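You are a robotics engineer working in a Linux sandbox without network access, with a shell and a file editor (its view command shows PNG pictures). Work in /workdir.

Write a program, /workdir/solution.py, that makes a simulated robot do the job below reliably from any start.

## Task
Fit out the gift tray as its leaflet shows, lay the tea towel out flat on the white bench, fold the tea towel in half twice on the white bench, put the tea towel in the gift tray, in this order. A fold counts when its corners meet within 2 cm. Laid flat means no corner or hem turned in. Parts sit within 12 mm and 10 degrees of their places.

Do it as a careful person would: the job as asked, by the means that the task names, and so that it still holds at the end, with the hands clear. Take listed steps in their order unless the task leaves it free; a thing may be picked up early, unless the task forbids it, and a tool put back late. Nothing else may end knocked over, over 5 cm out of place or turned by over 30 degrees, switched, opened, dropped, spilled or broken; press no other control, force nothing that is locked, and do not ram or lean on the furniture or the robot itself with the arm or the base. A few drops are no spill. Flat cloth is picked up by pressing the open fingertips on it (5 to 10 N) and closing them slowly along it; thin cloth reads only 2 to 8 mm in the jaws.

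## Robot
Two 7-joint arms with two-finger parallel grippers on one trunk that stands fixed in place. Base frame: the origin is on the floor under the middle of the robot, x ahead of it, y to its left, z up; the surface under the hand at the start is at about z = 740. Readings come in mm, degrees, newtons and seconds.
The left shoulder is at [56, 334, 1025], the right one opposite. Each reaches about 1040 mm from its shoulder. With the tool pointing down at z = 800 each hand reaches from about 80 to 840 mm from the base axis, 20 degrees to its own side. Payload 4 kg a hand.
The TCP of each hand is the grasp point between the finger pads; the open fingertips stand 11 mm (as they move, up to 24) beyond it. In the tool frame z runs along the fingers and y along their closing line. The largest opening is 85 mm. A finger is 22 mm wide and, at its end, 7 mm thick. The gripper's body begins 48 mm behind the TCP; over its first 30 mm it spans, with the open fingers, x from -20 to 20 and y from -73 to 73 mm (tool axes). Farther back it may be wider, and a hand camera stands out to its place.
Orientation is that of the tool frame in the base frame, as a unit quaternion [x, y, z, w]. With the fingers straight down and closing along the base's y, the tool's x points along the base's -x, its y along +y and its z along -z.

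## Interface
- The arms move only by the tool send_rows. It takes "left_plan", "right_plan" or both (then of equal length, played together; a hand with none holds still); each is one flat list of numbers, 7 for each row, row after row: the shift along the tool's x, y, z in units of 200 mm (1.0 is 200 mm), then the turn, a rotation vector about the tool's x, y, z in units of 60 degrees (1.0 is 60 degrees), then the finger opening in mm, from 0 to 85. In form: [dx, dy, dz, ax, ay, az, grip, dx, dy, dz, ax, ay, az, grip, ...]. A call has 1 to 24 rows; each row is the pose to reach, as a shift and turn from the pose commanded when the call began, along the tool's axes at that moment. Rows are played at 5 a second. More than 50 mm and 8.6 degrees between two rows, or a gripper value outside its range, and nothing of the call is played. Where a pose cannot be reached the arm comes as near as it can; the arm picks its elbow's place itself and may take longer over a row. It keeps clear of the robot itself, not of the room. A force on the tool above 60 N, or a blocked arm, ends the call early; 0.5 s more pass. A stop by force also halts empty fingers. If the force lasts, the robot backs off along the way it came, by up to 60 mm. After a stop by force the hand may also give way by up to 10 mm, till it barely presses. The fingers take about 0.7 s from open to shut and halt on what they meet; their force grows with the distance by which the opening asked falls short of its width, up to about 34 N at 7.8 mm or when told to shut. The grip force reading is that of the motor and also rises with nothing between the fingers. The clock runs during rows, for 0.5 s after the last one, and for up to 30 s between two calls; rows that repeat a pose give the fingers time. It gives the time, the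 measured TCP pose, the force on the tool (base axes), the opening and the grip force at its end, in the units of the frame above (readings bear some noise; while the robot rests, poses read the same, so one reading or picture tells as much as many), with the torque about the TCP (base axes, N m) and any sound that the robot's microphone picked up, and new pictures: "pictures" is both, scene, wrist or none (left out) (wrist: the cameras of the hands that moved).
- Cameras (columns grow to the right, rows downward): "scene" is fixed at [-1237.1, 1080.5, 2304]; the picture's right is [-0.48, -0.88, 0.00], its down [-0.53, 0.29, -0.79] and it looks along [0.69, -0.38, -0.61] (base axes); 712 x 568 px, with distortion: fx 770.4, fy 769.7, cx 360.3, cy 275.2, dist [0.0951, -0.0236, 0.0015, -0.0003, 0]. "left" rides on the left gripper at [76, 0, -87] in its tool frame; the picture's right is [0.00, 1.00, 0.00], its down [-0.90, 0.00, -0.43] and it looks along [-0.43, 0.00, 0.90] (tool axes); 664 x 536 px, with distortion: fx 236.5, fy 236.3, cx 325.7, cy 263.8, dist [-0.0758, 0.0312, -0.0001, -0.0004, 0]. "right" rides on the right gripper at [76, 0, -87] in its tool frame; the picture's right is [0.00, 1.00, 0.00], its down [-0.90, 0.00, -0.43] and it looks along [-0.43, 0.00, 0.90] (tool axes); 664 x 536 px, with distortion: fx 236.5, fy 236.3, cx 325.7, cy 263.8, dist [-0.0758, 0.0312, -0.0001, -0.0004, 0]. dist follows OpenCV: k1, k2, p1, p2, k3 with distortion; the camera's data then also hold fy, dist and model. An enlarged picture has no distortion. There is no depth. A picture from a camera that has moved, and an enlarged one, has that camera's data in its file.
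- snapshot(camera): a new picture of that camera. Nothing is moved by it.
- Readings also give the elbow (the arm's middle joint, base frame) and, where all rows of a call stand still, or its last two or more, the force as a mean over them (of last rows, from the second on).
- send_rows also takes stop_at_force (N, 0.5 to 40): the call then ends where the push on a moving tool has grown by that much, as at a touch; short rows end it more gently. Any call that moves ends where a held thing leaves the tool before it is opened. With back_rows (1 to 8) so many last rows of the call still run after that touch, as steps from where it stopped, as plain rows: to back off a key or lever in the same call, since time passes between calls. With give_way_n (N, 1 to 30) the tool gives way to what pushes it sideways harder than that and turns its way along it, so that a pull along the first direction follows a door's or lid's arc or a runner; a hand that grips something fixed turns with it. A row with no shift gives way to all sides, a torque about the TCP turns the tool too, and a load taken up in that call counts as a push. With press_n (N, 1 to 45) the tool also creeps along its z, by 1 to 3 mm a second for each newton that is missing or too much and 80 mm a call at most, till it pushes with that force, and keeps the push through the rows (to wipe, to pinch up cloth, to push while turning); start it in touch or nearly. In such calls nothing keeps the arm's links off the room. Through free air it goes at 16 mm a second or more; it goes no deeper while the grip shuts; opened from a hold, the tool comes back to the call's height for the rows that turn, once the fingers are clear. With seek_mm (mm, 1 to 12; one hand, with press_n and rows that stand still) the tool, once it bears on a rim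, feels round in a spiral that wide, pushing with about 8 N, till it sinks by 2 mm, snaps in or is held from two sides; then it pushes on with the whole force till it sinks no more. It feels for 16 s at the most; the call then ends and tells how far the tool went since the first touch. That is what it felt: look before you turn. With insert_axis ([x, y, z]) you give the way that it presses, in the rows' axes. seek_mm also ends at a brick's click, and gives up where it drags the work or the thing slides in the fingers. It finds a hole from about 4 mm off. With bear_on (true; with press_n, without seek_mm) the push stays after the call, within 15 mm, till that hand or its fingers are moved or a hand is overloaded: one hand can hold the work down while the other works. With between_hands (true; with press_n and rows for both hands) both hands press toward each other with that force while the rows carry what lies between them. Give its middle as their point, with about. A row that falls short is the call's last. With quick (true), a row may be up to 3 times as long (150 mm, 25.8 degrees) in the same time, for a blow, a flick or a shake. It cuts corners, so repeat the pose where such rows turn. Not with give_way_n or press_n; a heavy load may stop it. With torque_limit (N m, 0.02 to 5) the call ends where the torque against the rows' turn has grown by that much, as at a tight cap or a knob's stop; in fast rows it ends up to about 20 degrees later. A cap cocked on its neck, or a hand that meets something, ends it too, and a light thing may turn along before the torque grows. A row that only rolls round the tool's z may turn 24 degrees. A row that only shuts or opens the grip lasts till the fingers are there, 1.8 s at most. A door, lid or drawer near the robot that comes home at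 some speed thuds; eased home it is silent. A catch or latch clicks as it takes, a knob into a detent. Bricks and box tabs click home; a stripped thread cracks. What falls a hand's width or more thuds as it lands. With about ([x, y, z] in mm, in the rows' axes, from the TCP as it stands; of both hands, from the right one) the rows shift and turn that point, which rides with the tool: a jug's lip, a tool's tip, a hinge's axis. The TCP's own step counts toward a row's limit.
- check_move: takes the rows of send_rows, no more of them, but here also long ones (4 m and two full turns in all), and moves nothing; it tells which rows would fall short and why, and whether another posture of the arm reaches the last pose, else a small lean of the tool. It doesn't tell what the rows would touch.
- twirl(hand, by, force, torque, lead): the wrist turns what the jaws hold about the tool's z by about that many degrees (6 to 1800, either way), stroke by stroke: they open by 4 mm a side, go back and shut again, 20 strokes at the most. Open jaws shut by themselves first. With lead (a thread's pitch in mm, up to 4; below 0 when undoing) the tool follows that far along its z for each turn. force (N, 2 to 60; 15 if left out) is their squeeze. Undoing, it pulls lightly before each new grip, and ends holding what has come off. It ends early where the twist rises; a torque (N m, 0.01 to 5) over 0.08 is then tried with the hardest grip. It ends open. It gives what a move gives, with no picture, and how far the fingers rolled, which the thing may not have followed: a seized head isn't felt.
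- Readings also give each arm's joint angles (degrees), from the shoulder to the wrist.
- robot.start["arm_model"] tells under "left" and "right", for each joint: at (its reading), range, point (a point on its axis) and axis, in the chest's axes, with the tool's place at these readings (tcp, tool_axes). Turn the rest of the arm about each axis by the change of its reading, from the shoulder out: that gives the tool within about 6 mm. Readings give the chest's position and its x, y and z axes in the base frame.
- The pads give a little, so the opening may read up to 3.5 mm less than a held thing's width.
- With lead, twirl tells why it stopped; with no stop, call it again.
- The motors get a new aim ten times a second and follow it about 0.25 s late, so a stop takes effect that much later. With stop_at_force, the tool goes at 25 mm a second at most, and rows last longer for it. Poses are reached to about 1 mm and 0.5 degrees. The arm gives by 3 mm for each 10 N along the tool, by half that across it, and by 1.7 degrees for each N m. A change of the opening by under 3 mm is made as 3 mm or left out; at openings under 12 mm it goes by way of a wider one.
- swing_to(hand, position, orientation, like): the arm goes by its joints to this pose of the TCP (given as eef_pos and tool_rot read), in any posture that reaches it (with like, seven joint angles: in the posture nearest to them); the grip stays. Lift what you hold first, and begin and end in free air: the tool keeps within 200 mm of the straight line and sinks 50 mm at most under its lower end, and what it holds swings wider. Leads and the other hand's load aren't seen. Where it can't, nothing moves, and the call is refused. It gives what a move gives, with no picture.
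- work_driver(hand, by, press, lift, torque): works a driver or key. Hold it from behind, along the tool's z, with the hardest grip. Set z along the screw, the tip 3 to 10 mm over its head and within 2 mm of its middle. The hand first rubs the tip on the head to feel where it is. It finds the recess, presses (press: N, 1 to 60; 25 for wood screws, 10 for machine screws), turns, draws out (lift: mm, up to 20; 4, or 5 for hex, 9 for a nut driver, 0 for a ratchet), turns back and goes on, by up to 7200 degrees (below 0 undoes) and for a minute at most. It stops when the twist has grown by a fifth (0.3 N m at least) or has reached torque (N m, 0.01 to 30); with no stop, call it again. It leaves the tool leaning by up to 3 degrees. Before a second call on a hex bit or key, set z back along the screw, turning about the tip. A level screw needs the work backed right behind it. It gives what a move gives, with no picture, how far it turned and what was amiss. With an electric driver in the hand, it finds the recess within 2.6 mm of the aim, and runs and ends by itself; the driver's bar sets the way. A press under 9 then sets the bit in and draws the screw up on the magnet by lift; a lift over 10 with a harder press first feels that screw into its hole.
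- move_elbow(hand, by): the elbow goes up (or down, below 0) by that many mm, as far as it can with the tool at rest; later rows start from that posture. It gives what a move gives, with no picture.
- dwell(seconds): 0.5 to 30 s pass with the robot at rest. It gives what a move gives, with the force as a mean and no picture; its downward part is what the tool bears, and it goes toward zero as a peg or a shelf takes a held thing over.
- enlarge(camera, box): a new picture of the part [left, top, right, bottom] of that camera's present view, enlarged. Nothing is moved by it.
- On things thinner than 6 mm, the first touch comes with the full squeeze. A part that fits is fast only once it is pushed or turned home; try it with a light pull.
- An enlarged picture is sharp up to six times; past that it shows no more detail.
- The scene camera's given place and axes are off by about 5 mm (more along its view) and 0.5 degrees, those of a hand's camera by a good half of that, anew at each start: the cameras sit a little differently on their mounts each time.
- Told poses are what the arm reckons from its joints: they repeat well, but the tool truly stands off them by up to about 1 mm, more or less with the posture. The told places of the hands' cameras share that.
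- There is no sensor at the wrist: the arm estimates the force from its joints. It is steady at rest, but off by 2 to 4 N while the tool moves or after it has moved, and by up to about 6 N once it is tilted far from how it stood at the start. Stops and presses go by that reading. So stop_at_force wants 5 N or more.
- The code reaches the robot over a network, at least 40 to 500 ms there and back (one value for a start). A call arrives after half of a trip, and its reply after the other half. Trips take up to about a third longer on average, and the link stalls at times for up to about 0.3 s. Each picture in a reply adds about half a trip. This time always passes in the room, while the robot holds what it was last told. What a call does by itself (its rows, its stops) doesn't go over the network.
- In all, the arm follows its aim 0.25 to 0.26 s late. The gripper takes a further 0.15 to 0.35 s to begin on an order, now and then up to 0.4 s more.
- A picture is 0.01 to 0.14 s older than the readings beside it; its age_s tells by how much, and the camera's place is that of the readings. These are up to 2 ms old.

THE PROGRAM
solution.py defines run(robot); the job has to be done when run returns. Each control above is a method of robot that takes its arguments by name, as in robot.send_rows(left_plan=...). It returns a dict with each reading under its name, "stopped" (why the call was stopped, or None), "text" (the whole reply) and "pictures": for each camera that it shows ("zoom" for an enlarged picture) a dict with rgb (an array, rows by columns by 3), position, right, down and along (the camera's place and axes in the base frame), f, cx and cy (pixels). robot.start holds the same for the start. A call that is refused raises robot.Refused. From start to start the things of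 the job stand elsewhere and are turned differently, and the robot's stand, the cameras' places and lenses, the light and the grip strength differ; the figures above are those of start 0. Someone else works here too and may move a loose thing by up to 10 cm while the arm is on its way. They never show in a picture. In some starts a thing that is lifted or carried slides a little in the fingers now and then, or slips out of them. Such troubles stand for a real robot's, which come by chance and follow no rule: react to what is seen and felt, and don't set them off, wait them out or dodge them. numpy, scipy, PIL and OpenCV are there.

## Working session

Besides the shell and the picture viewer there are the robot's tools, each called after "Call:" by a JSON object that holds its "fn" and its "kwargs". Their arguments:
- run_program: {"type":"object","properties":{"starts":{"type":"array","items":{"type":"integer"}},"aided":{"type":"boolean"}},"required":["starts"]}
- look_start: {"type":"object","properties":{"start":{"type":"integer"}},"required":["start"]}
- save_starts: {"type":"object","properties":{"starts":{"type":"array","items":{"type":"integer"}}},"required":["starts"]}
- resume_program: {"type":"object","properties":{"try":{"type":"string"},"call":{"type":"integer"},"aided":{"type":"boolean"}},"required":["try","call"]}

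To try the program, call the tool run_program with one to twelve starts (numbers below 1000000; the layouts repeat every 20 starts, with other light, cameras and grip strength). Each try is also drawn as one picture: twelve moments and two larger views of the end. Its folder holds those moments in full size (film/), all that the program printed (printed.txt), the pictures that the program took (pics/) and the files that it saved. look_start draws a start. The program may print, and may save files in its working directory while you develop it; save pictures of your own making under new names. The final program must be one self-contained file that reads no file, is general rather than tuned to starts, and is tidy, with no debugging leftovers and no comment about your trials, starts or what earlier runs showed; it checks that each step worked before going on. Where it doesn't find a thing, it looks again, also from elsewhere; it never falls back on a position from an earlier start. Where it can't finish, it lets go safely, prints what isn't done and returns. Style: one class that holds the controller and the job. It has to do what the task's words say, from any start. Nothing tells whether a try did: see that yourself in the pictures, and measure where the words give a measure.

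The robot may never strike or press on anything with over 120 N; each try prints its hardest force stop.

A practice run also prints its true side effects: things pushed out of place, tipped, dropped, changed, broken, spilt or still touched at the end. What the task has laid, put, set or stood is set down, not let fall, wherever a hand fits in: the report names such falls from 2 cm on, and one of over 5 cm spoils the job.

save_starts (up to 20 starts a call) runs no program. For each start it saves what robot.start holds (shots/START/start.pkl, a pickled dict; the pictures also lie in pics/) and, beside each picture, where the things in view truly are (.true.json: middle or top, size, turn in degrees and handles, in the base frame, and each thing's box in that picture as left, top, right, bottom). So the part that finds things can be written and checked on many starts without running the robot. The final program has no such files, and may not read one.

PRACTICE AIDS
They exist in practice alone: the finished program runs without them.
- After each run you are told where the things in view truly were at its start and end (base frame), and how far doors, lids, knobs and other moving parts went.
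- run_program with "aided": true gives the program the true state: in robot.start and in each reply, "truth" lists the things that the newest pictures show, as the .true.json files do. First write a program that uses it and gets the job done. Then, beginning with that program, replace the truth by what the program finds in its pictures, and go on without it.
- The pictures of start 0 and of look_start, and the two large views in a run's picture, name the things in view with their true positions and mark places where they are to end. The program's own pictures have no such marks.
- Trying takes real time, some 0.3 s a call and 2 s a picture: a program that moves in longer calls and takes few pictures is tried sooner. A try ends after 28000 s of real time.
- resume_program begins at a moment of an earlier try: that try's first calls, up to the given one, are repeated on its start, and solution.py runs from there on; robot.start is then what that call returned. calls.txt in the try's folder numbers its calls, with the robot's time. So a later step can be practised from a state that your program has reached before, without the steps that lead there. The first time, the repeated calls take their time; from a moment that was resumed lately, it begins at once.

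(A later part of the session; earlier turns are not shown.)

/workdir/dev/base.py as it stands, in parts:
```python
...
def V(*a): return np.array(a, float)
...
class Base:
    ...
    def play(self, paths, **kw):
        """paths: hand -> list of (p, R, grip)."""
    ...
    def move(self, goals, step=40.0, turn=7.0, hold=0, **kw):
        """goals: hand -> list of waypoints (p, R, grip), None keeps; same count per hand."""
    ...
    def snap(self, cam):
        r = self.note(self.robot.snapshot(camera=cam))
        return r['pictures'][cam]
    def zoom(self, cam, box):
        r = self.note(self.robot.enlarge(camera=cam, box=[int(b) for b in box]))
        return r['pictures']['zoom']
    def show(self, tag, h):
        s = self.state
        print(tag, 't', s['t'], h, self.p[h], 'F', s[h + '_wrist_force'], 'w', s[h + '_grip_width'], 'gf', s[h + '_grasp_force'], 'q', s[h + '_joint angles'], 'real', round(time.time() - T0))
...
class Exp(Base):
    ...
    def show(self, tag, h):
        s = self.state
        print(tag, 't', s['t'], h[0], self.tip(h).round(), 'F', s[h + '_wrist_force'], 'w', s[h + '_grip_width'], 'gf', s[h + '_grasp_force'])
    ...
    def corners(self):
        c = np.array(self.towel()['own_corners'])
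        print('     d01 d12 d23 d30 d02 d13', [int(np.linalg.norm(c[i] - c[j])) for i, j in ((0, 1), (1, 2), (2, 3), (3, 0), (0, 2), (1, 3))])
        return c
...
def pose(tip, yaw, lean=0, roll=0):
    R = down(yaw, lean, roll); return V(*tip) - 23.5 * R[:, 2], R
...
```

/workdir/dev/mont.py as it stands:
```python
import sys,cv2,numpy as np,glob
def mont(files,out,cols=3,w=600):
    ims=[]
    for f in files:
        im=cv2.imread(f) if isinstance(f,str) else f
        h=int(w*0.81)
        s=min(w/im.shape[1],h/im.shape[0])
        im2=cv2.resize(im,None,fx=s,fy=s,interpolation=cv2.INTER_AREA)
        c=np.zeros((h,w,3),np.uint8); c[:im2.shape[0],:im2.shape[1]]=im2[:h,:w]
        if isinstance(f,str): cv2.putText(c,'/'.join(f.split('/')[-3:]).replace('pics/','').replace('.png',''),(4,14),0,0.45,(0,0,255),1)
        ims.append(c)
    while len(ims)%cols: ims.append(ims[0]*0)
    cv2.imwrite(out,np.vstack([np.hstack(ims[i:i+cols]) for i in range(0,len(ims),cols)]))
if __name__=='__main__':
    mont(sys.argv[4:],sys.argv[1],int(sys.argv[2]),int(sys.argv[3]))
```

Call:
{"fn": "resume_program", "kwargs": {"try": "023_start3", "call": 98, "aided": true}}

```text
start 3: the program ran to its end; ended at 266 s after 12 calls; force stops 0; side effects: none; picture: runs/028_start3/film.png
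truly, at the start (base frame, mm): purple card divider middle [390.0, 653.0, 767.0], turned -90.0 degrees; pink notelet box middle [252.0, 717.0, 767.0], turned -72.0 degrees; blue seal box middle [549.0, 777.0, 766.0], turned 9.0 degrees; yellow peg box middle [455.0, 711.0, 767.0], turned -50.0 degrees; tea towel middle [476.0, 426.0, 760.0], its own corners [[461.0, 511.0, 741.0], [356.0, 417.0, 741.0], [591.0, 390.0, 754.0], [513.0, 546.0, 756.0]], 27% lying open; white bench top [580.0, 330.0, 740.0], turned -90.0 degrees; gift tray top [380.0, -12.0, 744.0], turned -90.0 degrees; gift tray middle [380.0, 20.0, 755.0], turned -90.0 degrees; gift set leaflet middle [683.0, 383.0, 873.0], turned -98.0 degrees; gift parts board middle [390.0, 698.0, 748.0], turned -90.0 degrees
truly, at the end (base frame, mm): purple card divider middle [380.0, 91.0, 765.0], turned -89.0 degrees; pink notelet box middle [455.0, 125.0, 765.0], turned -90.0 degrees; blue seal box middle [362.0, 125.0, 765.0], turned 90.0 degrees; yellow peg box middle [286.0, 125.0, 765.0], turned -88.0 degrees; tea towel middle [384.0, -2.0, 748.0], its own corners [[496.0, -61.0, 755.0], [478.0, -75.0, 756.0], [500.0, -59.0, 746.0], [493.0, -69.0, 745.0]], 26% lying open; white bench top [580.0, 330.0, 740.0], turned -90.0 degrees; gift tray top [381.0, -11.0, 744.0], turned -89.0 degrees; gift tray middle [381.0, 20.0, 755.0], turned -89.0 degrees; gift set leaflet middle [683.0, 383.0, 873.0], turned -98.0 degrees
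```

```bash
cd /workdir; d=$(ls -d runs/* | tail -1); python3 dev/mont.py v/m.png 4 440 $(ls $d/pics/*.png | tail -4); cut -c1-200 $d/log.txt
```

```text
grip t 249.8 l [463. 295. 745.] F [-2.3, 2.2, 5.7] w 4.1 gf 37.2
grip t 249.8 r [302. 296. 744.] F [0.8, -0.2, 5.9] w 7.1 gf 22.9
  short right 5.2 [298.  232.2 948.7] [299.  234.  953.5] 
   towel [[488, 203, 824], [469, 200, 809], [492, 215, 818], [485, 247, 786]] 0.09 top 956.0
     d01 d12 d23 d30 d02 d13 [24, 28, 45, 58, 14, 54]
  short left 63.0 [ 461.9 -142.2  953.1] [ 463.  -158.   892.1] 
  short right 59.9 [ 298.3 -156.6  952. ] [ 299.  -158.   892.1] 
   towel [[490, -161, 825], [470, -164, 811], [493, -145, 820], [482, -115, 790]] 0.08 top 959.0
     d01 d12 d23 d30 d02 d13 [24, 31, 43, 58, 17, 54]
   towel [[491, -65, 756], [473, -79, 757], [496, -64, 746], [489, -76, 745]] 0.22 top 788.0
     d01 d12 d23 d30 d02 d13 [22, 29, 13, 15, 11, 20]
   towel [[496, -61, 755], [478, -75, 756], [500, -59, 746], [493, -69, 745]] 0.26 top 768.0
     d01 d12 d23 d30 d02 d13 [22, 28, 12, 13, 10, 19]
```

View /workdir/v/m.png

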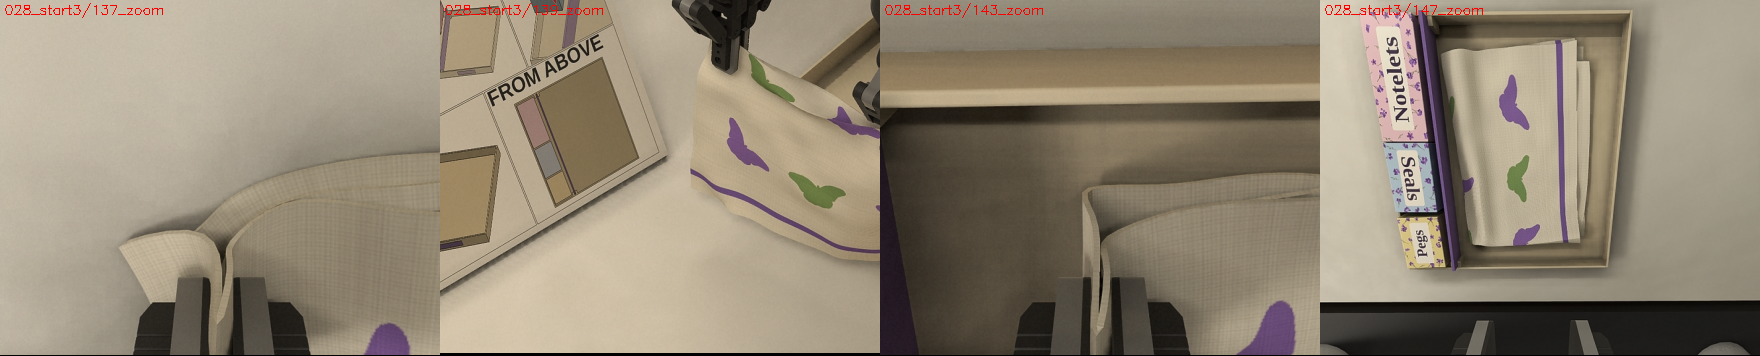

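```bash
cd /workdir && ls && ls dev && cat dev/base.py && cat dev/e17.py
```

```text
dev
pics
runs
shots
solution.py
start0
v
base.py
cam.py
e1.py
e10.py
e11.py
e12.py
e13.py
e14.py
e15.py
e16.py
e17.py
e2.py
e3.py
e4.py
e5.py
e6.py
e7.py
e8.py
e9.py
kin.py
last.sh
mont.py
orth.py
import time, pickle, json
import cv2
import numpy as np
from scipy.spatial.transform import Rotation as Rot
np.set_printoptions(precision=1, suppress=True, linewidth=200)
UP = np.array([0, 0, 1.0])
def V(*a): return np.array(a, float)
def unit(v):
    v = np.asarray(v, float); return v / max(np.linalg.norm(v), 1e-9)
def down(yaw=0.0, lean=0.0, roll=0.0):
    """Tool pointing down, turned by yaw about the vertical; lean tips the fingers forward (away from the camera side)."""
    return (Rot.from_euler('z', yaw, degrees=True) * Rot.from_euler('y', 180 - lean, degrees=True)* Rot.from_euler('x', roll, degrees=True)).as_matrix()

class Base:
    def __init__(self, robot):
        self.robot = robot
        self.p, self.R, self.grip = {}, {}, {}
        self.note(robot.start)
        for h in ('left', 'right'):
            self.grip[h] = min(85.0, robot.start[h + '_grip_width']) * (robot.start[h + '_grip_width'] > 12)
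        self.n = 0
    def note(self, r):
        self.last = r
        if 'truth' in r: self.truth = r['truth']
        if 'left_eef_pos' in r:
            self.state = r
            for h in ('left', 'right'):
                self.p[h] = np.array(r[h + '_eef_pos'], float)
                self.R[h] = Rot.from_quat(r[h + '_tool_rot']).as_matrix()
        return r
    def thing(self, name):
        c = [t for t in self.truth if t['name'] == name and 'centre' in t]
        return c[0] if c else None
    def play(self, paths, **kw):
        """paths: hand -> list of (p, R, grip)."""
        n = max(len(v) for v in paths.values())
        r = None
        for i in range(0, n, 24):
            plans = {}
            for h, path in paths.items():
                path = list(path) + [path[-1]] * (n - len(path))
                rows = []
                for p, R, g in path[i:i + 24]:
                    rows += list(self.R[h].T @ (p - self.p[h]) / 200) + list(Rot.from_matrix(self.R[h].T @ R).as_rotvec(degrees=True) / 60) + [float(np.clip(g, 0, 85))]
                    self.grip[h] = g
                plans[h + '_plan'] = [float(x) for x in rows]
            r = self.note(self.robot.send_rows(pictures='none', **plans, **kw))
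            if r['stopped']:
                print('  stopped:', r['stopped'][:80]); break
            if i + 24 < n and any(np.linalg.norm(self.p[h] - path[min(i + 23, len(path) - 1)][0]) > 9 for h, path in paths.items()):
                print('  fell short'); break
        return r
    def move(self, goals, step=40.0, turn=7.0, hold=0, **kw):
        """goals: hand -> list of waypoints (p, R, grip), None keeps; same count per hand."""
        paths = {h: [] for h in goals}
        cur = {h: (self.p[h], self.R[h], self.grip[h]) for h in goals}
        for k in range(max(len(v) for v in goals.values())):
            nxt = {}
            for h, w in goals.items():
                w = w[min(k, len(w) - 1)]
                w = tuple(w) + (None,) * (3 - len(w))
                nxt[h] = tuple(c if x is None else (np.asarray(x, float)) for c, x in zip(cur[h], w))
            n = 1
            for h in goals:
                rv = Rot.from_matrix(cur[h][1].T @ nxt[h][1]).magnitude() * 57.3
                n = max(n, int(np.ceil(np.linalg.norm(nxt[h][0] - cur[h][0]) / step)), int(np.ceil(rv / turn)))
            for h in goals:
                rv = Rot.from_matrix(cur[h][1].T @ nxt[h][1]).as_rotvec()
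                for i in range(1, n + 1):
                    s = i / n
                    paths[h].append((cur[h][0] + s * (nxt[h][0] - cur[h][0]), cur[h][1] @ Rot.from_rotvec(s * rv).as_matrix(), float(nxt[h][2])))
            cur = nxt
        for h in goals: paths[h] += [paths[h][-1]] * hold
        r = self.play(paths, **kw)
        for h in goals:
            e = np.linalg.norm(self.p[h] - cur[h][0])
            if e > 5 and not kw: print('  short', h, round(e, 1), self.p[h], cur[h][0], r['text'].split('t: ')[0][:300])
        return r
    def go(self, h, p=None, R=None, g=None, **kw):
        return self.move({h: [(p, R, g)]}, **kw)
    def snap(self, cam):
        r = self.note(self.robot.snapshot(camera=cam))
        return r['pictures'][cam]
    def zoom(self, cam, box):
        r = self.note(self.robot.enlarge(camera=cam, box=[int(b) for b in box]))
        return r['pictures']['zoom']
    def show(self, tag, h):
        s = self.state
        print(tag, 't', s['t'], h, self.p[h], 'F', s[h + '_wrist_force'], 'w', s[h + '_grip_width'], 'gf', s[h + '_grasp_force'], 'q', s[h + '_joint angles'], 'real', round(time.time() - T0))
    def towel(self):
        t = self.thing('tea towel')
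        if t: print('   towel', np.array(t['own_corners'],int).tolist(), t['lies_open'], 'top', t['top_z'])
        return t
T0 = time.time()
SH = {'left': V(60, 330, 1025), 'right': V(60, -330, 1025)}
def fits(h, p, R):
    w = p - 310 * R[:, 2] - SH[h]
    d = np.linalg.norm(w)
    if not 262 < d < 712: return False
    a = (421 ** 2 - 314 ** 2 + d * d) / (2 * d)
    u = w / d
    e = a * u + np.sqrt(max(421 ** 2 - a * a, 0)) * unit(UP - u[2] * u)
    return unit(w - e) @ R[:, 2] > np.cos(np.radians(108))
def at(h, tip, yaw, lean0=0.0):
    """Pose that puts the fingertips at tip, leaning as little off lean0 as reach allows."""
    for dl in sorted(range(-80, 81, 2), key=abs):
        R = down(yaw, lean0 + dl)
        p = tip - 23.5 * R[:, 2]
        if fits(h, p, R): return p, R
    print('no reach', h, tip, yaw)
    R = down(yaw, lean0)
    return tip - 23.5 * R[:, 2], R
LOG = open('log.txt', 'w')
_print = print
def print(*a):
    _print(*a, file=LOG, flush=True)
YAW = {'left': 90, 'right': -90}
class Exp(Base):
    def tip(self, h): return self.p[h] + 23.5 * self.R[h][:, 2]
    def show(self, tag, h):
        s = self.state
        print(tag, 't', s['t'], h[0], self.tip(h).round(), 'F', s[h + '_wrist_force'], 'w', s[h + '_grip_width'], 'gf', s[h + '_grasp_force'])
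    def pinch(self, spots, opening=30, steps=3, press=7, z=740):
        up = {}
        for h, (xy, yaw) in spots.items():
            p, R = at(h, V(xy[0], xy[1], z + 8), yaw)
            p = p + UP * 11 * abs(R[2, 0])
            up[h] = [(p + UP * 90, R, opening), (p, R, opening)]
        self.move(up)
        r = self.play({h: [(self.p[h], self.R[h], opening)] * 4 + [(self.p[h], self.R[h], g) for g in np.linspace(opening, 0, steps + 1)[1:]] + [(self.p[h], self.R[h], 0)] for h in spots}, press_n=press)
        for h in spots: self.show('pinched', h)
    def top(self, x, y, z=1130, h='left', box=None):
        self.go(h, *at(h, V(x, y, z - 24), 0, 0), 85)
        return self.zoom(h, box or [140, 20, 520, 310])
    def carry(self, ways, yaw=None, **kw):
        yaw = yaw or YAW
        return self.move({h: [at(h, V(*w), yaw[h]) for w in ws] for h, ws in ways.items()}, **kw)
    def corners(self):
        c = np.array(self.towel()['own_corners'])
        print('     d01 d12 d23 d30 d02 d13', [int(np.linalg.norm(c[i] - c[j])) for i, j in ((0, 1), (1, 2), (2, 3), (3, 0), (0, 2), (1, 3))])
        return c
    def release(self, hands, g=30):
        self.move({h: [(None, None, g), (self.p[h] + UP * 15,), (self.p[h] + UP * 110,)] for h in hands})
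def pose(tip, yaw, lean=0, roll=0):
    R = down(yaw, lean, roll); return V(*tip) - 23.5 * R[:, 2], R
class Exp2(Exp):
    def pinch2(self, spots, opening=46, press=7, z=740):
        up = {}
        for h, (xy, yaw, lean) in spots.items():
            p, R = pose((xy[0], xy[1], z + 2), yaw, lean)
            p = p + UP * 11 * abs(R[2, 0]) - 6 * R[:, 2]
            up[h] = [(p + UP * 70, R, opening), (p, R, opening)]
        self.move(up)
        self.play({h: [(self.p[h], self.R[h], opening)] * 4 + [(self.p[h], self.R[h], g) for g in np.linspace(opening, 0, 4)[1:]] + [(self.p[h], self.R[h], 0)] for h in spots}, press_n=press)
        for h in spots: self.show('pinched', h); print('    ', self.state[h + '_joint angles'], self.state[h + '_elbow'])
    def wipe(self, spots, press=6):
        """spots: hand -> (from, to, yaw, lean, roll)."""
        self.move({h: [pose((*s[0], 820), *s[2:]) + (0,), pose((*s[0], 750), *s[2:])] for h, s in spots.items()})
        n = int(max(np.linalg.norm(s[1] - s[0]) for s in spots.values()) / 12) + 2
        rows = {h: [(self.p[h], self.R[h], 0)] * 4 + [(self.p[h] + V(*(s[1] - s[0]) * k, 0), self.R[h], 0) for k in np.linspace(0, 1, n)[1:]] for h, s in spots.items()}
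        self.play(rows, press_n=press)
        for h in spots: self.show('wiped', h)
        self.move({h: [(self.p[h] + UP * 70,)] for h in spots})
class Job(Exp2):
    def run(self):
        tx, ty = 381, 20; d = 81; y0 = 294; G = 60
        def pair(y, z, r=0, e=1):
            return {'left': pose(V(tx + d + e, y, 740 + z), 180, 0, r), 'right': pose(V(tx - d - e, y, 740 + z), -180, 0, r)}
        def run(pts, g=None, **k): self.move({h: [pair(*p)[h] + (g,) for p in pts] for h in self.p}, step=25, **k)
        run([(y0 + G / 2, 60, 0, 0), (y0 + G / 2, 11, 0, 0)], G, hold=1)
        self.play({h: [(self.p[h], self.R[h], G)] * 4 + [(self.p[h] - V(0, (G - g) / 2, 0), self.R[h], g) for g in (52, 44, 36, 28, 20, 12, 0, 0, 0)] for h in self.p}, press_n=6)
        self.show('grip', 'left'); self.show('grip', 'right'); self.zoom('left', [246, 190, 406, 320])
        run([(y0 - 20, 70), (y0 - 60, 190)], hold=1); self.zoom('scene', [290, 140, 460, 290]); self.corners()
        run([(ty - 170, 190, 20), (ty - 170, 130, 20)]); self.corners()
        run([(ty - 90, 115, 15), (ty - 10, 55, 5), (ty + 22, 18, 0)])
        self.zoom('left', [246, 190, 406, 320]); self.corners()
        self.play({h: [(self.p[h], self.R[h], 0)] * 3 + [(self.p[h] + V(0, g / 2 - 4, 0), self.R[h], g) for g in (16, 24, 32)] for h in self.p}, press_n=4)
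        self.move({h: [(self.p[h] + V(0, 0, 110),)] for h in self.p})
        self.move({'left': [pose((400, 300, 1050), 180)], 'right': [pose((320, -12, 1050), -180)]})
        self.zoom('right', [200, 50, 460, 310]); self.corners()
def run(robot):
    Job(robot).run()
```

```bash
cd /workdir && cat dev/e8.py && echo ------- && cat dev/e11.py && echo ------- && cat dev/e14.py && echo ------ && cat dev/e15.py && echo ----- && cat dev/cam.py && cat dev/last.sh dev/mont.py dev/orth.py
```

```text
class Job(Exp):
    def both(self, way, yl, yr, **k): return self.carry({'right': [(x, yr, z) for x, z in way], 'left': [(x, yl, z) for x, z in way]}, **k)
    def view(self):
        self.carry({'right': [(400, 0, 950)], 'left': [(400, 420, 1080)]})
        self.zoom('left', [170, 0, 490, 290]); return self.corners()
    def wipe(self, spots, ends, press=6):
        self.move({h: [at(h, V(*s, 830), YAW[h]) + (0,), at(h, V(*s, 748), YAW[h])] for h, s in spots.items()})
        n = int(max(np.linalg.norm(ends[h] - spots[h]) for h in spots) / 12) + 2
        rows = {h: [(self.p[h], self.R[h], 0)] * 4 + [(self.p[h] + V(*(ends[h] - spots[h]) * s, 0), self.R[h], 0) for s in np.linspace(0, 1, n)[1:]] for h in spots}
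        self.play(rows, press_n=press)
        for h in spots: self.show('wiped', h)
        self.move({h: [(self.p[h] + UP * 110,)] for h in spots})
    def run(self):
        X, Y = 185, 155
        self.show('start', 'left'); self.show('start', 'right')
        d = np.linalg.norm(self.tip('left') - self.tip('right')) / 2
        yl, yr = Y + 238 + d, Y + 238 - d
        self.both([(X + 330, 1070)], yl, yr, step=30, hold=3)
        self.snap('scene'); self.corners()
        self.both([(X + 320, 1035), (X + 250, 1000), (X + 10, 790), (X - 35, 765)], yl, yr, step=25)
        self.show('end', 'left'); self.show('end', 'right')
        self.snap('scene'); self.corners()
        self.release(self.p, 40)
        c = self.view()
        far = c[np.argsort(c[:, 0])[2:]]; far = far[np.argsort(far[:, 1])]
        spots = {'right': far[0, :2] + V(-13, 16), 'left': far[1, :2] + V(-13, -16)}
        self.wipe(spots, {h: V(X + 320, s[1]) for h, s in spots.items()})
        self.view()
def run(robot):
    Job(robot).run()
-------
class Job(Exp2):
    def view(self, y=400, yaw=90):
        self.move({'right': [pose((400, -50, 950), -90)], 'left': [pose((400, y, 1080), yaw)]})
        self.zoom('left', [200, 20, 460, 250]); return self.corners()
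    def run(self):
        self.go('left', *pose((500, 330, 950), 10))
        self.go('right', *pose((260, 230, 900), 0))
        self.wipe({'right': (V(232, 290), V(232, 250), 0), 'left': (V(492, 290), V(492, 250), 0)})
        self.snap('scene'); c = self.corners()
        mn, mf = c[3, 1] - 214, c[0, 1] - 216
        self.pinch2({'right': ((c[3, 0] + 19, mn), 0, 0), 'left': ((c[0, 0] - 19, mf), 0, 0)})
        m = mn
        def way(pts, **k):
            self.move({'right': [pose((c[3, 0] + 18, m + dy, 740 + z), 0, 0, r) for dy, z, r in pts], 'left': [pose((c[0, 0] - 18, m + dy, 740 + z), 0, 0, 0) for dy, z, r in pts]}, step=25, **k)
        way([(0, 60, -10), (50, 245, -25)], hold=2)
        self.snap('scene'); self.corners()
        way([(10, 200, -20), (-140, 60, -5), (-165, 12, 0)])
        self.corners()
        self.move({h: [(None, None, 18), (self.p[h] + V(0, -10, 15),), (self.p[h] + V(0, -12, 110),)] for h in self.p})
        self.view(380)
def run(robot):
    Job(robot).run()
-------
class Job(Exp2):
    def tell(self, *names):
        self.snap('left')
        for n in names:
            t = self.thing(n)
            print('   ', n, t and (t['centre'], t['yaw'], t['tilt']))
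    def run(self):
        h = 'left'; tx, ty = 380, 20
        self.go('right', *pose((400, -300, 1000), -90))
        self.move({h: [pose((390, 653, 830), 180) + (16,)]}, hold=1)
        self.go(h, *pose((390, 653, 770), 180), step=20, hold=1)
        self.play({h: [(self.p[h], self.R[h], 0)] * 2}); self.show('grip', h)
        dx, dy, da = 1.5, 1.2, 0.4
        self.move({h: [pose((390, 653, 800), 180), pose((390, 653, 880), 180), pose((tx + dx, ty + 70 + dy, 880), 180 + da), pose((tx + dx, ty + 70 + dy, 800), 180 + da)]}, hold=1)
        self.show('over', h); self.tell('purple card divider')
        p0, R0 = self.p[h].copy(), self.R[h].copy()
        self.play({h: [(p0, R0, 0)] * 6}, press_n=6); self.show('pressed', h); self.tell('purple card divider', 'gift tray')
        k = 0
        for amp in (1, 1.7, 2.4, 3, 3, 3):
            if self.tip(h)[2] < 775: break
            z = self.p[h][2]; rows = []
            for i in range(10):
                k += 1
                rows.append((V(p0[0] + amp * np.sin(k * 2 * np.pi / 10), p0[1] + amp * np.sin(k * 2 * np.pi / 6), z), down(180 + da + 0.3 * amp * np.sin(k * 2 * np.pi / 14)), 0))
            self.play({h: rows}, press_n=6); self.show('wiggled', h); self.tell('purple card divider', 'gift tray')
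        self.play({h: [(self.p[h], self.R[h], 0)] * 4}, press_n=10); self.show('home', h)
        self.move({h: [(None, None, 16), (self.p[h] + UP * 90,)]}); self.tell('purple card divider', 'gift tray')
        for name, off in (('pink notelet box', 132 - 2 - 55), ('blue seal box', 132 - 4 - 110 - 37.5), ('yellow peg box', -132 + 5 + 32.5)):
            self.go(h, *pose((400, 650, 950), 180)); self.snap(h)
            t = self.thing(name); c = t['centre']; yaw = (t['yaw'] + 90 - 90) % 180 + 90
            self.move({h: [pose((c[0], c[1], 830), yaw) + (62,), pose((c[0], c[1], 775), yaw)]}, hold=1)
            self.play({h: [(self.p[h], self.R[h], 45)] * 3}); self.show('grip', h)
            self.move({h: [pose((c[0], c[1], 860), yaw), pose((tx + off, ty + 104, 860), 180), pose((tx + off, ty + 104, 825), 180)]}, hold=1)
            self.tell(name)
            self.go(h, *pose((tx + off, ty + 104, 787), 180), step=10, stop_at_force=8); self.show('down', h)
            self.move({h: [(None, None, 56), (None, None, 56), (self.p[h] + UP * 90,)]}); self.tell(name)
def run(robot):
    Job(robot).run()
------
class Job(Exp2):
    def run(self):
        self.go('left', *pose((400, 300, 950), 180), 46); self.move({'left': [pose((380, 380, 900), 270)], 'right': [pose((380, 150, 900), -90)]})
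        yl, yr, m = 355, 190, 361
        self.pinch2({'right': ((m, yr), -90, 0), 'left': ((m, yl), 270, 0)})
        d = (yl - yr) / 2 + 1.5; cy = (yl + yr) / 2
        def pair(x, y, z, a, r=0):
            u = V(-np.sin(np.radians(a)), np.cos(np.radians(a)), 0) * d
            return {'left': pose(V(x, y, 740 + z) + u, 270 + a, 0, r), 'right': pose(V(x, y, 740 + z) - u, -90 + a, 0, r)}
        def run(pts, **k): self.move({h: [pair(*p)[h] for p in pts] for h in self.p}, step=25, **k)
        tx, ty = 380, 20
        run([(m, cy, 215, 0)], hold=1); self.snap('scene'); self.corners()
        run([(m + (tx - m) * s, cy + (ty + 20 - cy) * s, 215, -90 * s) for s in np.linspace(0, 1, 7)[1:]] + [(tx, ty + 20, 165, -90)], hold=1)
        self.snap('scene'); self.corners()
        run([(tx, ty + 140, 150, -90), (tx, ty + 240, 70, -90), (tx, ty + 305, 13, -90)])
        self.snap('scene'); self.corners()
        self.move({h: [(None, None, 20), (self.p[h] + V(0, 3, 20),), (self.p[h] + V(0, 3, 110),)] for h in self.p})
        self.go('left', *pose((400, 330, 1000), 180)) if 0 else None
        self.snap('left'); self.zoom('scene', [270, 170, 440, 320]); self.corners()
def run(robot):
    Job(robot).run()
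-----
import numpy as np, cv2, json, pickle
def load(path):
    d=json.load(open(path.replace('.png','.json')))
    d={k:(np.array(v) if isinstance(v,list) else v) for k,v in d.items()}
    d['rgb']=cv2.imread(path)[:,:,::-1].copy()
    return d
def project(c,P):
    P=np.asarray(P,float)-c['position']
    z=P@c['along']; x=P@c['right']/z; y=P@c['down']/z
    if 'dist' in c:
        k1,k2,p1,p2,k3=c['dist']; r2=x*x+y*y; s=1+k1*r2+k2*r2**2+k3*r2**3
        x,y=x*s+2*p1*x*y+p2*(r2+2*x*x), y*s+p1*(r2+2*y*y)+2*p2*x*y
    return np.stack([c['f']*x+c['cx'],c.get('fy',c['f'])*y+c['cy']],-1)
def ortho(c,x0,x1,y0,y1,z,res=1.0):
    X,Y=np.meshgrid(np.arange(x1,x0,-res),np.arange(y1,y0,-res),indexing='ij')
    uv=project(c,np.stack([X,Y,np.full_like(X,z)],-1)).astype(np.float32)
    return cv2.remap(np.ascontiguousarray(c['rgb']),uv[...,0],uv[...,1],cv2.INTER_LINEAR)
def truth(i):
    T={}
    for c in ['scene','left','right']:
        for t in json.load(open(f'/workdir/shots/{i}/pics/000_{c}.true.json'))['things']:
            T[t['name']+('T' if 'top' in t else '')]=t
    return T
def ray(c,u,v):
    x=(u-c['cx'])/c['f']; y=(v-c['cy'])/c.get('fy',c['f'])
    if 'dist' in c:
        x,y=cv2.undistortPoints(np.array([[[x,y]]],float),np.eye(3),np.array(c['dist'],float))[0,0]
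    return c['along']+x*c['right']+y*c['down']
def hit(c,u,v,z):
    d=ray(c,u,v); return c['position']+d*(z-c['position'][2])/d[2]
#!/bin/bash
# usage: last.sh cols width
cd /workdir; d=$(ls -d runs/* | tail -1); echo $d; cut -c1-140 $d/log.txt; python3 dev/mont.py v/m.png ${1:-3} ${2:-480} $(ls $d/pics/*.png | grep -v /000_)
import sys,cv2,numpy as np,glob
def mont(files,out,cols=3,w=600):
    ims=[]
    for f in files:
        im=cv2.imread(f) if isinstance(f,str) else f
        h=int(w*0.81)
        s=min(w/im.shape[1],h/im.shape[0])
        im2=cv2.resize(im,None,fx=s,fy=s,interpolation=cv2.INTER_AREA)
        c=np.zeros((h,w,3),np.uint8); c[:im2.shape[0],:im2.shape[1]]=im2[:h,:w]
        if isinstance(f,str): cv2.putText(c,'/'.join(f.split('/')[-3:]).replace('pics/','').replace('.png',''),(4,14),0,0.45,(0,0,255),1)
        ims.append(c)
    while len(ims)%cols: ims.append(ims[0]*0)
    cv2.imwrite(out,np.vstack([np.hstack(ims[i:i+cols]) for i in range(0,len(ims),cols)]))
if __name__=='__main__':
    mont(sys.argv[4:],sys.argv[1],int(sys.argv[2]),int(sys.argv[3]))
import sys,glob
from cam import *
d=sorted(glob.glob('/workdir/runs/*'))[-1]
x0,x1,y0,y1,res,cols=[float(a) for a in sys.argv[1:7]]; cols=int(cols)
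ims=[ortho(load(f),x0,x1,y0,y1,741,res)[...,::-1] for f in sorted(glob.glob(d+'/pics/*zoom.png'))]
while len(ims)%cols: ims.append(ims[0]*0)
cv2.imwrite('/workdir/v/m.png',np.vstack([np.hstack(ims[i:i+cols]) for i in range(0,len(ims),cols)]))
```

View /workdir/start0/pics/000_scene.png

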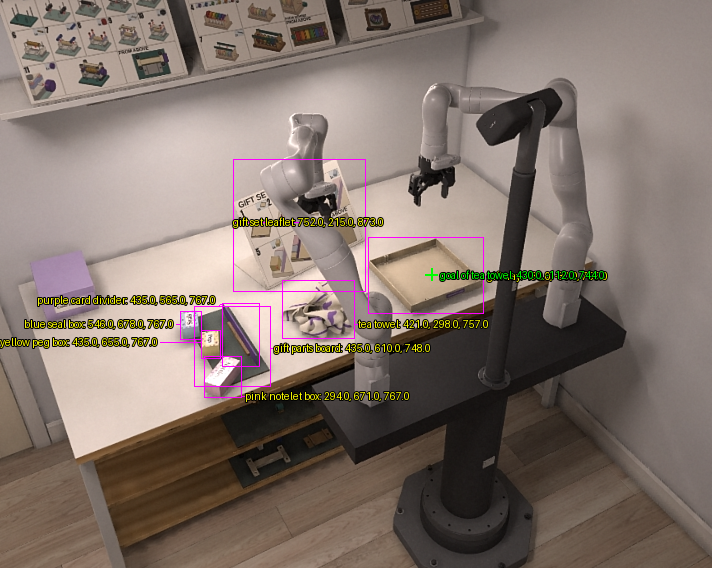

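```bash
cd /workdir && cat shots/0/pics/000_scene.true.json | python3 -m json.tool | head -250 | tr -d ' \n' | fold -w 200; echo; ls runs/028_start3 runs/028_start3/pics; cat runs/028_start3/log.txt
```

```text
{"time_s":0.0,"things":[{"name":"purplecarddivider","centre":[435.0,565.0,767.0],"size":[3.0,263.0,42.0],"yaw":-90.0,"tilt":0,"foot_top_z":[746.0,788.0],"box":[222,303,259,366]},{"name":"pinknoteletbo
x","centre":[294.0,671.0,767.0],"size":[50.0,110.0,42.0],"yaw":38.0,"tilt":0,"foot_top_z":[746.0,788.0],"box":[204,356,241,397]},{"name":"bluesealbox","centre":[546.0,678.0,767.0],"size":[50.0,75.0,42
.0],"yaw":-105.0,"tilt":0,"foot_top_z":[746.0,788.0],"box":[180,311,201,339]},{"name":"yellowpegbox","centre":[435.0,655.0,767.0],"size":[50.0,65.0,42.0],"yaw":71.0,"tilt":0,"foot_top_z":[746.0,788.0]
,"box":[201,330,220,358]},{"name":"teatowel","centre":[421.0,298.0,757.0],"corners":[[311.0,245.0,741.0],[557.0,193.0,749.0],[468.0,415.0,747.0],[368.0,391.0,753.0]],"top_z":796.0,"own_corners":[[379.
0,374.0,741.0],[311.0,245.0,741.0],[547.0,250.0,741.0],[455.0,422.0,741.0]],"lies_open":0.27,"box":[282,280,354,338]},{"name":"whitebench","top":[630.0,230.0,740.0],"size":[1690.0,790.0],"yaw":-90.0},
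{"name":"gifttray","top":[430.0,-112.0,744.0],"size":[200.0,264.0],"yaw":-90.0},{"name":"gifttray","centre":[430.0,-80.0,755.0],"size":[270.0,270.0,30.0],"yaw":-90.0,"tilt":0,"foot_top_z":[740.0,770.0
],"box":[368,237,483,313]},{"name":"giftsetleaflet","centre":[752.0,215.0,873.0],"size":[420.0,193.0,265.0],"yaw":-77.0,"tilt":0,"foot_top_z":[740.0,1005.0],"box":[233,159,365,291]},{"name":"giftparts
board","centre":[435.0,610.0,748.0],"size":[140.0,320.0,16.0
runs/028_start3:
calls.txt
film
film.png
log.txt
pics
printed.txt
solution.py

runs/028_start3/pics:
134_zoom.json
134_zoom.png
137_zoom.json
137_zoom.png
139_zoom.json
139_zoom.png
143_zoom.json
143_zoom.png
147_zoom.json
147_zoom.png
grip t 249.8 l [463. 295. 745.] F [-2.3, 2.2, 5.7] w 4.1 gf 37.2
grip t 249.8 r [302. 296. 744.] F [0.8, -0.2, 5.9] w 7.1 gf 22.9
  short right 5.2 [298.  232.2 948.7] [299.  234.  953.5] 
   towel [[488, 203, 824], [469, 200, 809], [492, 215, 818], [485, 247, 786]] 0.09 top 956.0
     d01 d12 d23 d30 d02 d13 [24, 28, 45, 58, 14, 54]
  short left 63.0 [ 461.9 -142.2  953.1] [ 463.  -158.   892.1] 
  short right 59.9 [ 298.3 -156.6  952. ] [ 299.  -158.   892.1] 
   towel [[490, -161, 825], [470, -164, 811], [493, -145, 820], [482, -115, 790]] 0.08 top 959.0
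     d01 d12 d23 d30 d02 d13 [24, 31, 43, 58, 17, 54]
   towel [[491, -65, 756], [473, -79, 757], [496, -64, 746], [489, -76, 745]] 0.22 top 788.0
     d01 d12 d23 d30 d02 d13 [22, 29, 13, 15, 11, 20]
   towel [[496, -61, 755], [478, -75, 756], [500, -59, 746], [493, -69, 745]] 0.26 top 768.0
     d01 d12 d23 d30 d02 d13 [22, 28, 12, 13, 10, 19]
```

```bash
cd /workdir && cat > dev/e18.py <<'EOF'
class Job(Exp2):
    def run(self):
        tx, ty = 381, 20; d = 81; G = 58; y0 = 184; cx = 392
        def pair(y, z, r=0, e=1, x=cx):
            return {'left': pose(V(x + d + e, y, 740 + z), 180, 0, r), 'right': pose(V(x - d - e, y, 740 + z), -180, 0, r)}
        def run(pts, g=None, **k): self.move({h: [pair(*p)[h] + (g,) for p in pts] for h in self.p}, step=25, **k)
        self.snap('left'); self.corners()
        run([(y0 + G / 2, 70, 5, 0), (y0 + G / 2, 11, 5, 0)], G, hold=1)
        self.zoom('left', [246, 190, 406, 320])
        self.play({h: [(self.p[h], self.R[h], G)] * 4 + [(self.p[h] + V(0, (G - g) / 2, 0), self.R[h], g) for g in (50, 42, 34, 26, 18, 12, 0, 0, 0)] for h in self.p}, press_n=6)
        self.show('grip', 'left'); self.show('grip', 'right'); self.zoom('left', [246, 190, 406, 320]); self.corners()
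        run([(y0 + 60, 60), (y0 + 70, 190)], hold=1); self.zoom('scene', [290, 140, 460, 290]); self.zoom('left', [246, 190, 406, 320]); self.corners()
        run([(ty + 120, 190, 0, 1, tx), (ty + 100, 150, 0, 1, tx), (ty - 10, 90, 0, 1, tx), (ty - 85, 25, 0, 1, tx)]); self.corners()
        self.zoom('left', [246, 190, 406, 320]); self.corners()
        self.play({h: [(self.p[h], self.R[h], 0)] * 3 + [(self.p[h] - V(0, g / 2 - 4, 0), self.R[h], g) for g in (16, 24, 32)] for h in self.p}, press_n=4)
        self.move({h: [(self.p[h] + V(0, 0, 110),)] for h in self.p})
        self.move({'left': [pose((400, 300, 1050), 180)], 'right': [pose((320, -12, 1050), -180)]})
        self.zoom('right', [200, 50, 460, 310]); self.corners()
def run(robot):
    Job(robot).run()
EOF
cat dev/base.py dev/e18.py > solution.py
```

```text
(no output)
```

Call:
{"fn": "resume_program", "kwargs": {"try": "023_start3", "call": 98, "aided": true}}

```text
start 3: the program ran to its end; ended at 266 s after 14 calls; force stops 0; side effects: none; picture: runs/029_start3/film.png
truly, at the start (base frame, mm): purple card divider middle [390.0, 653.0, 767.0], turned -90.0 degrees; pink notelet box middle [252.0, 717.0, 767.0], turned -72.0 degrees; blue seal box middle [549.0, 777.0, 766.0], turned 9.0 degrees; yellow peg box middle [455.0, 711.0, 767.0], turned -50.0 degrees; tea towel middle [476.0, 426.0, 760.0], its own corners [[461.0, 511.0, 741.0], [356.0, 417.0, 741.0], [591.0, 390.0, 754.0], [513.0, 546.0, 756.0]], 27% lying open; white bench top [580.0, 330.0, 740.0], turned -90.0 degrees; gift tray top [380.0, -12.0, 744.0], turned -90.0 degrees; gift tray middle [380.0, 20.0, 755.0], turned -90.0 degrees; gift set leaflet middle [683.0, 383.0, 873.0], turned -98.0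 degrees; gift parts board middle [390.0, 698.0, 748.0], turned -90.0 degrees
truly, at the end (base frame, mm): purple card divider middle [380.0, 91.0, 765.0], turned -89.0 degrees; pink notelet box middle [455.0, 125.0, 765.0], turned -90.0 degrees; blue seal box middle [362.0, 125.0, 765.0], turned 90.0 degrees; yellow peg box middle [286.0, 125.0, 765.0], turned -88.0 degrees; tea towel middle [364.0, -20.0, 752.0], its own corners [[471.0, -102.0, 763.0], [467.0, -98.0, 752.0], [480.0, -95.0, 747.0], [336.0, 87.0, 789.0]], 27% lying open; white bench top [580.0, 330.0, 740.0], turned -90.0 degrees; gift tray top [381.0, -11.0, 744.0], turned -89.0 degrees; gift tray middle [381.0, 20.0, 755.0], turned -89.0 degrees; gift set leaflet middle [683.0, 383.0, 873.0], turned -98.0 degrees
```

```bash
cd /workdir && dev/last.sh 4 400
```

```text
runs/029_start3
   towel [[493, 194, 752], [484, 192, 750], [492, 197, 741], [496, 202, 741]] 0.26 top 770.0
     d01 d12 d23 d30 d02 d13 [9, 13, 6, 13, 11, 18]
grip t 251.7 l [474. 241. 745.] F [-1.6, -1.2, 5.7] w 7.6 gf 20.1
grip t 251.7 r [312. 243. 746.] F [1.0, -1.3, 5.9] w 8.8 gf 37.0
   towel [[477, 239, 774], [481, 237, 755], [490, 239, 746], [494, 212, 741]] 0.23 top 774.0
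     d01 d12 d23 d30 d02 d13 [19, 12, 27, 45, 30, 31]
   towel [[477, 256, 956], [481, 253, 938], [489, 254, 928], [352, 217, 741]] 0.1 top 956.0
     d01 d12 d23 d30 d02 d13 [18, 12, 234, 251, 30, 238]
   towel [[465, -65, 794], [468, -68, 776], [477, -67, 766], [336, 87, 789]] 0.24 top 794.0
     d01 d12 d23 d30 d02 d13 [18, 13, 210, 199, 30, 204]
   towel [[465, -65, 794], [468, -68, 776], [477, -67, 767], [336, 87, 789]] 0.24 top 794.0
     d01 d12 d23 d30 d02 d13 [18, 12, 209, 199, 29, 204]
   towel [[471, -102, 763], [467, -98, 752], [480, -95, 747], [336, 87, 789]] 0.27 top 789.0
     d01 d12 d23 d30 d02 d13 [12, 14, 235, 233, 19, 229]
```

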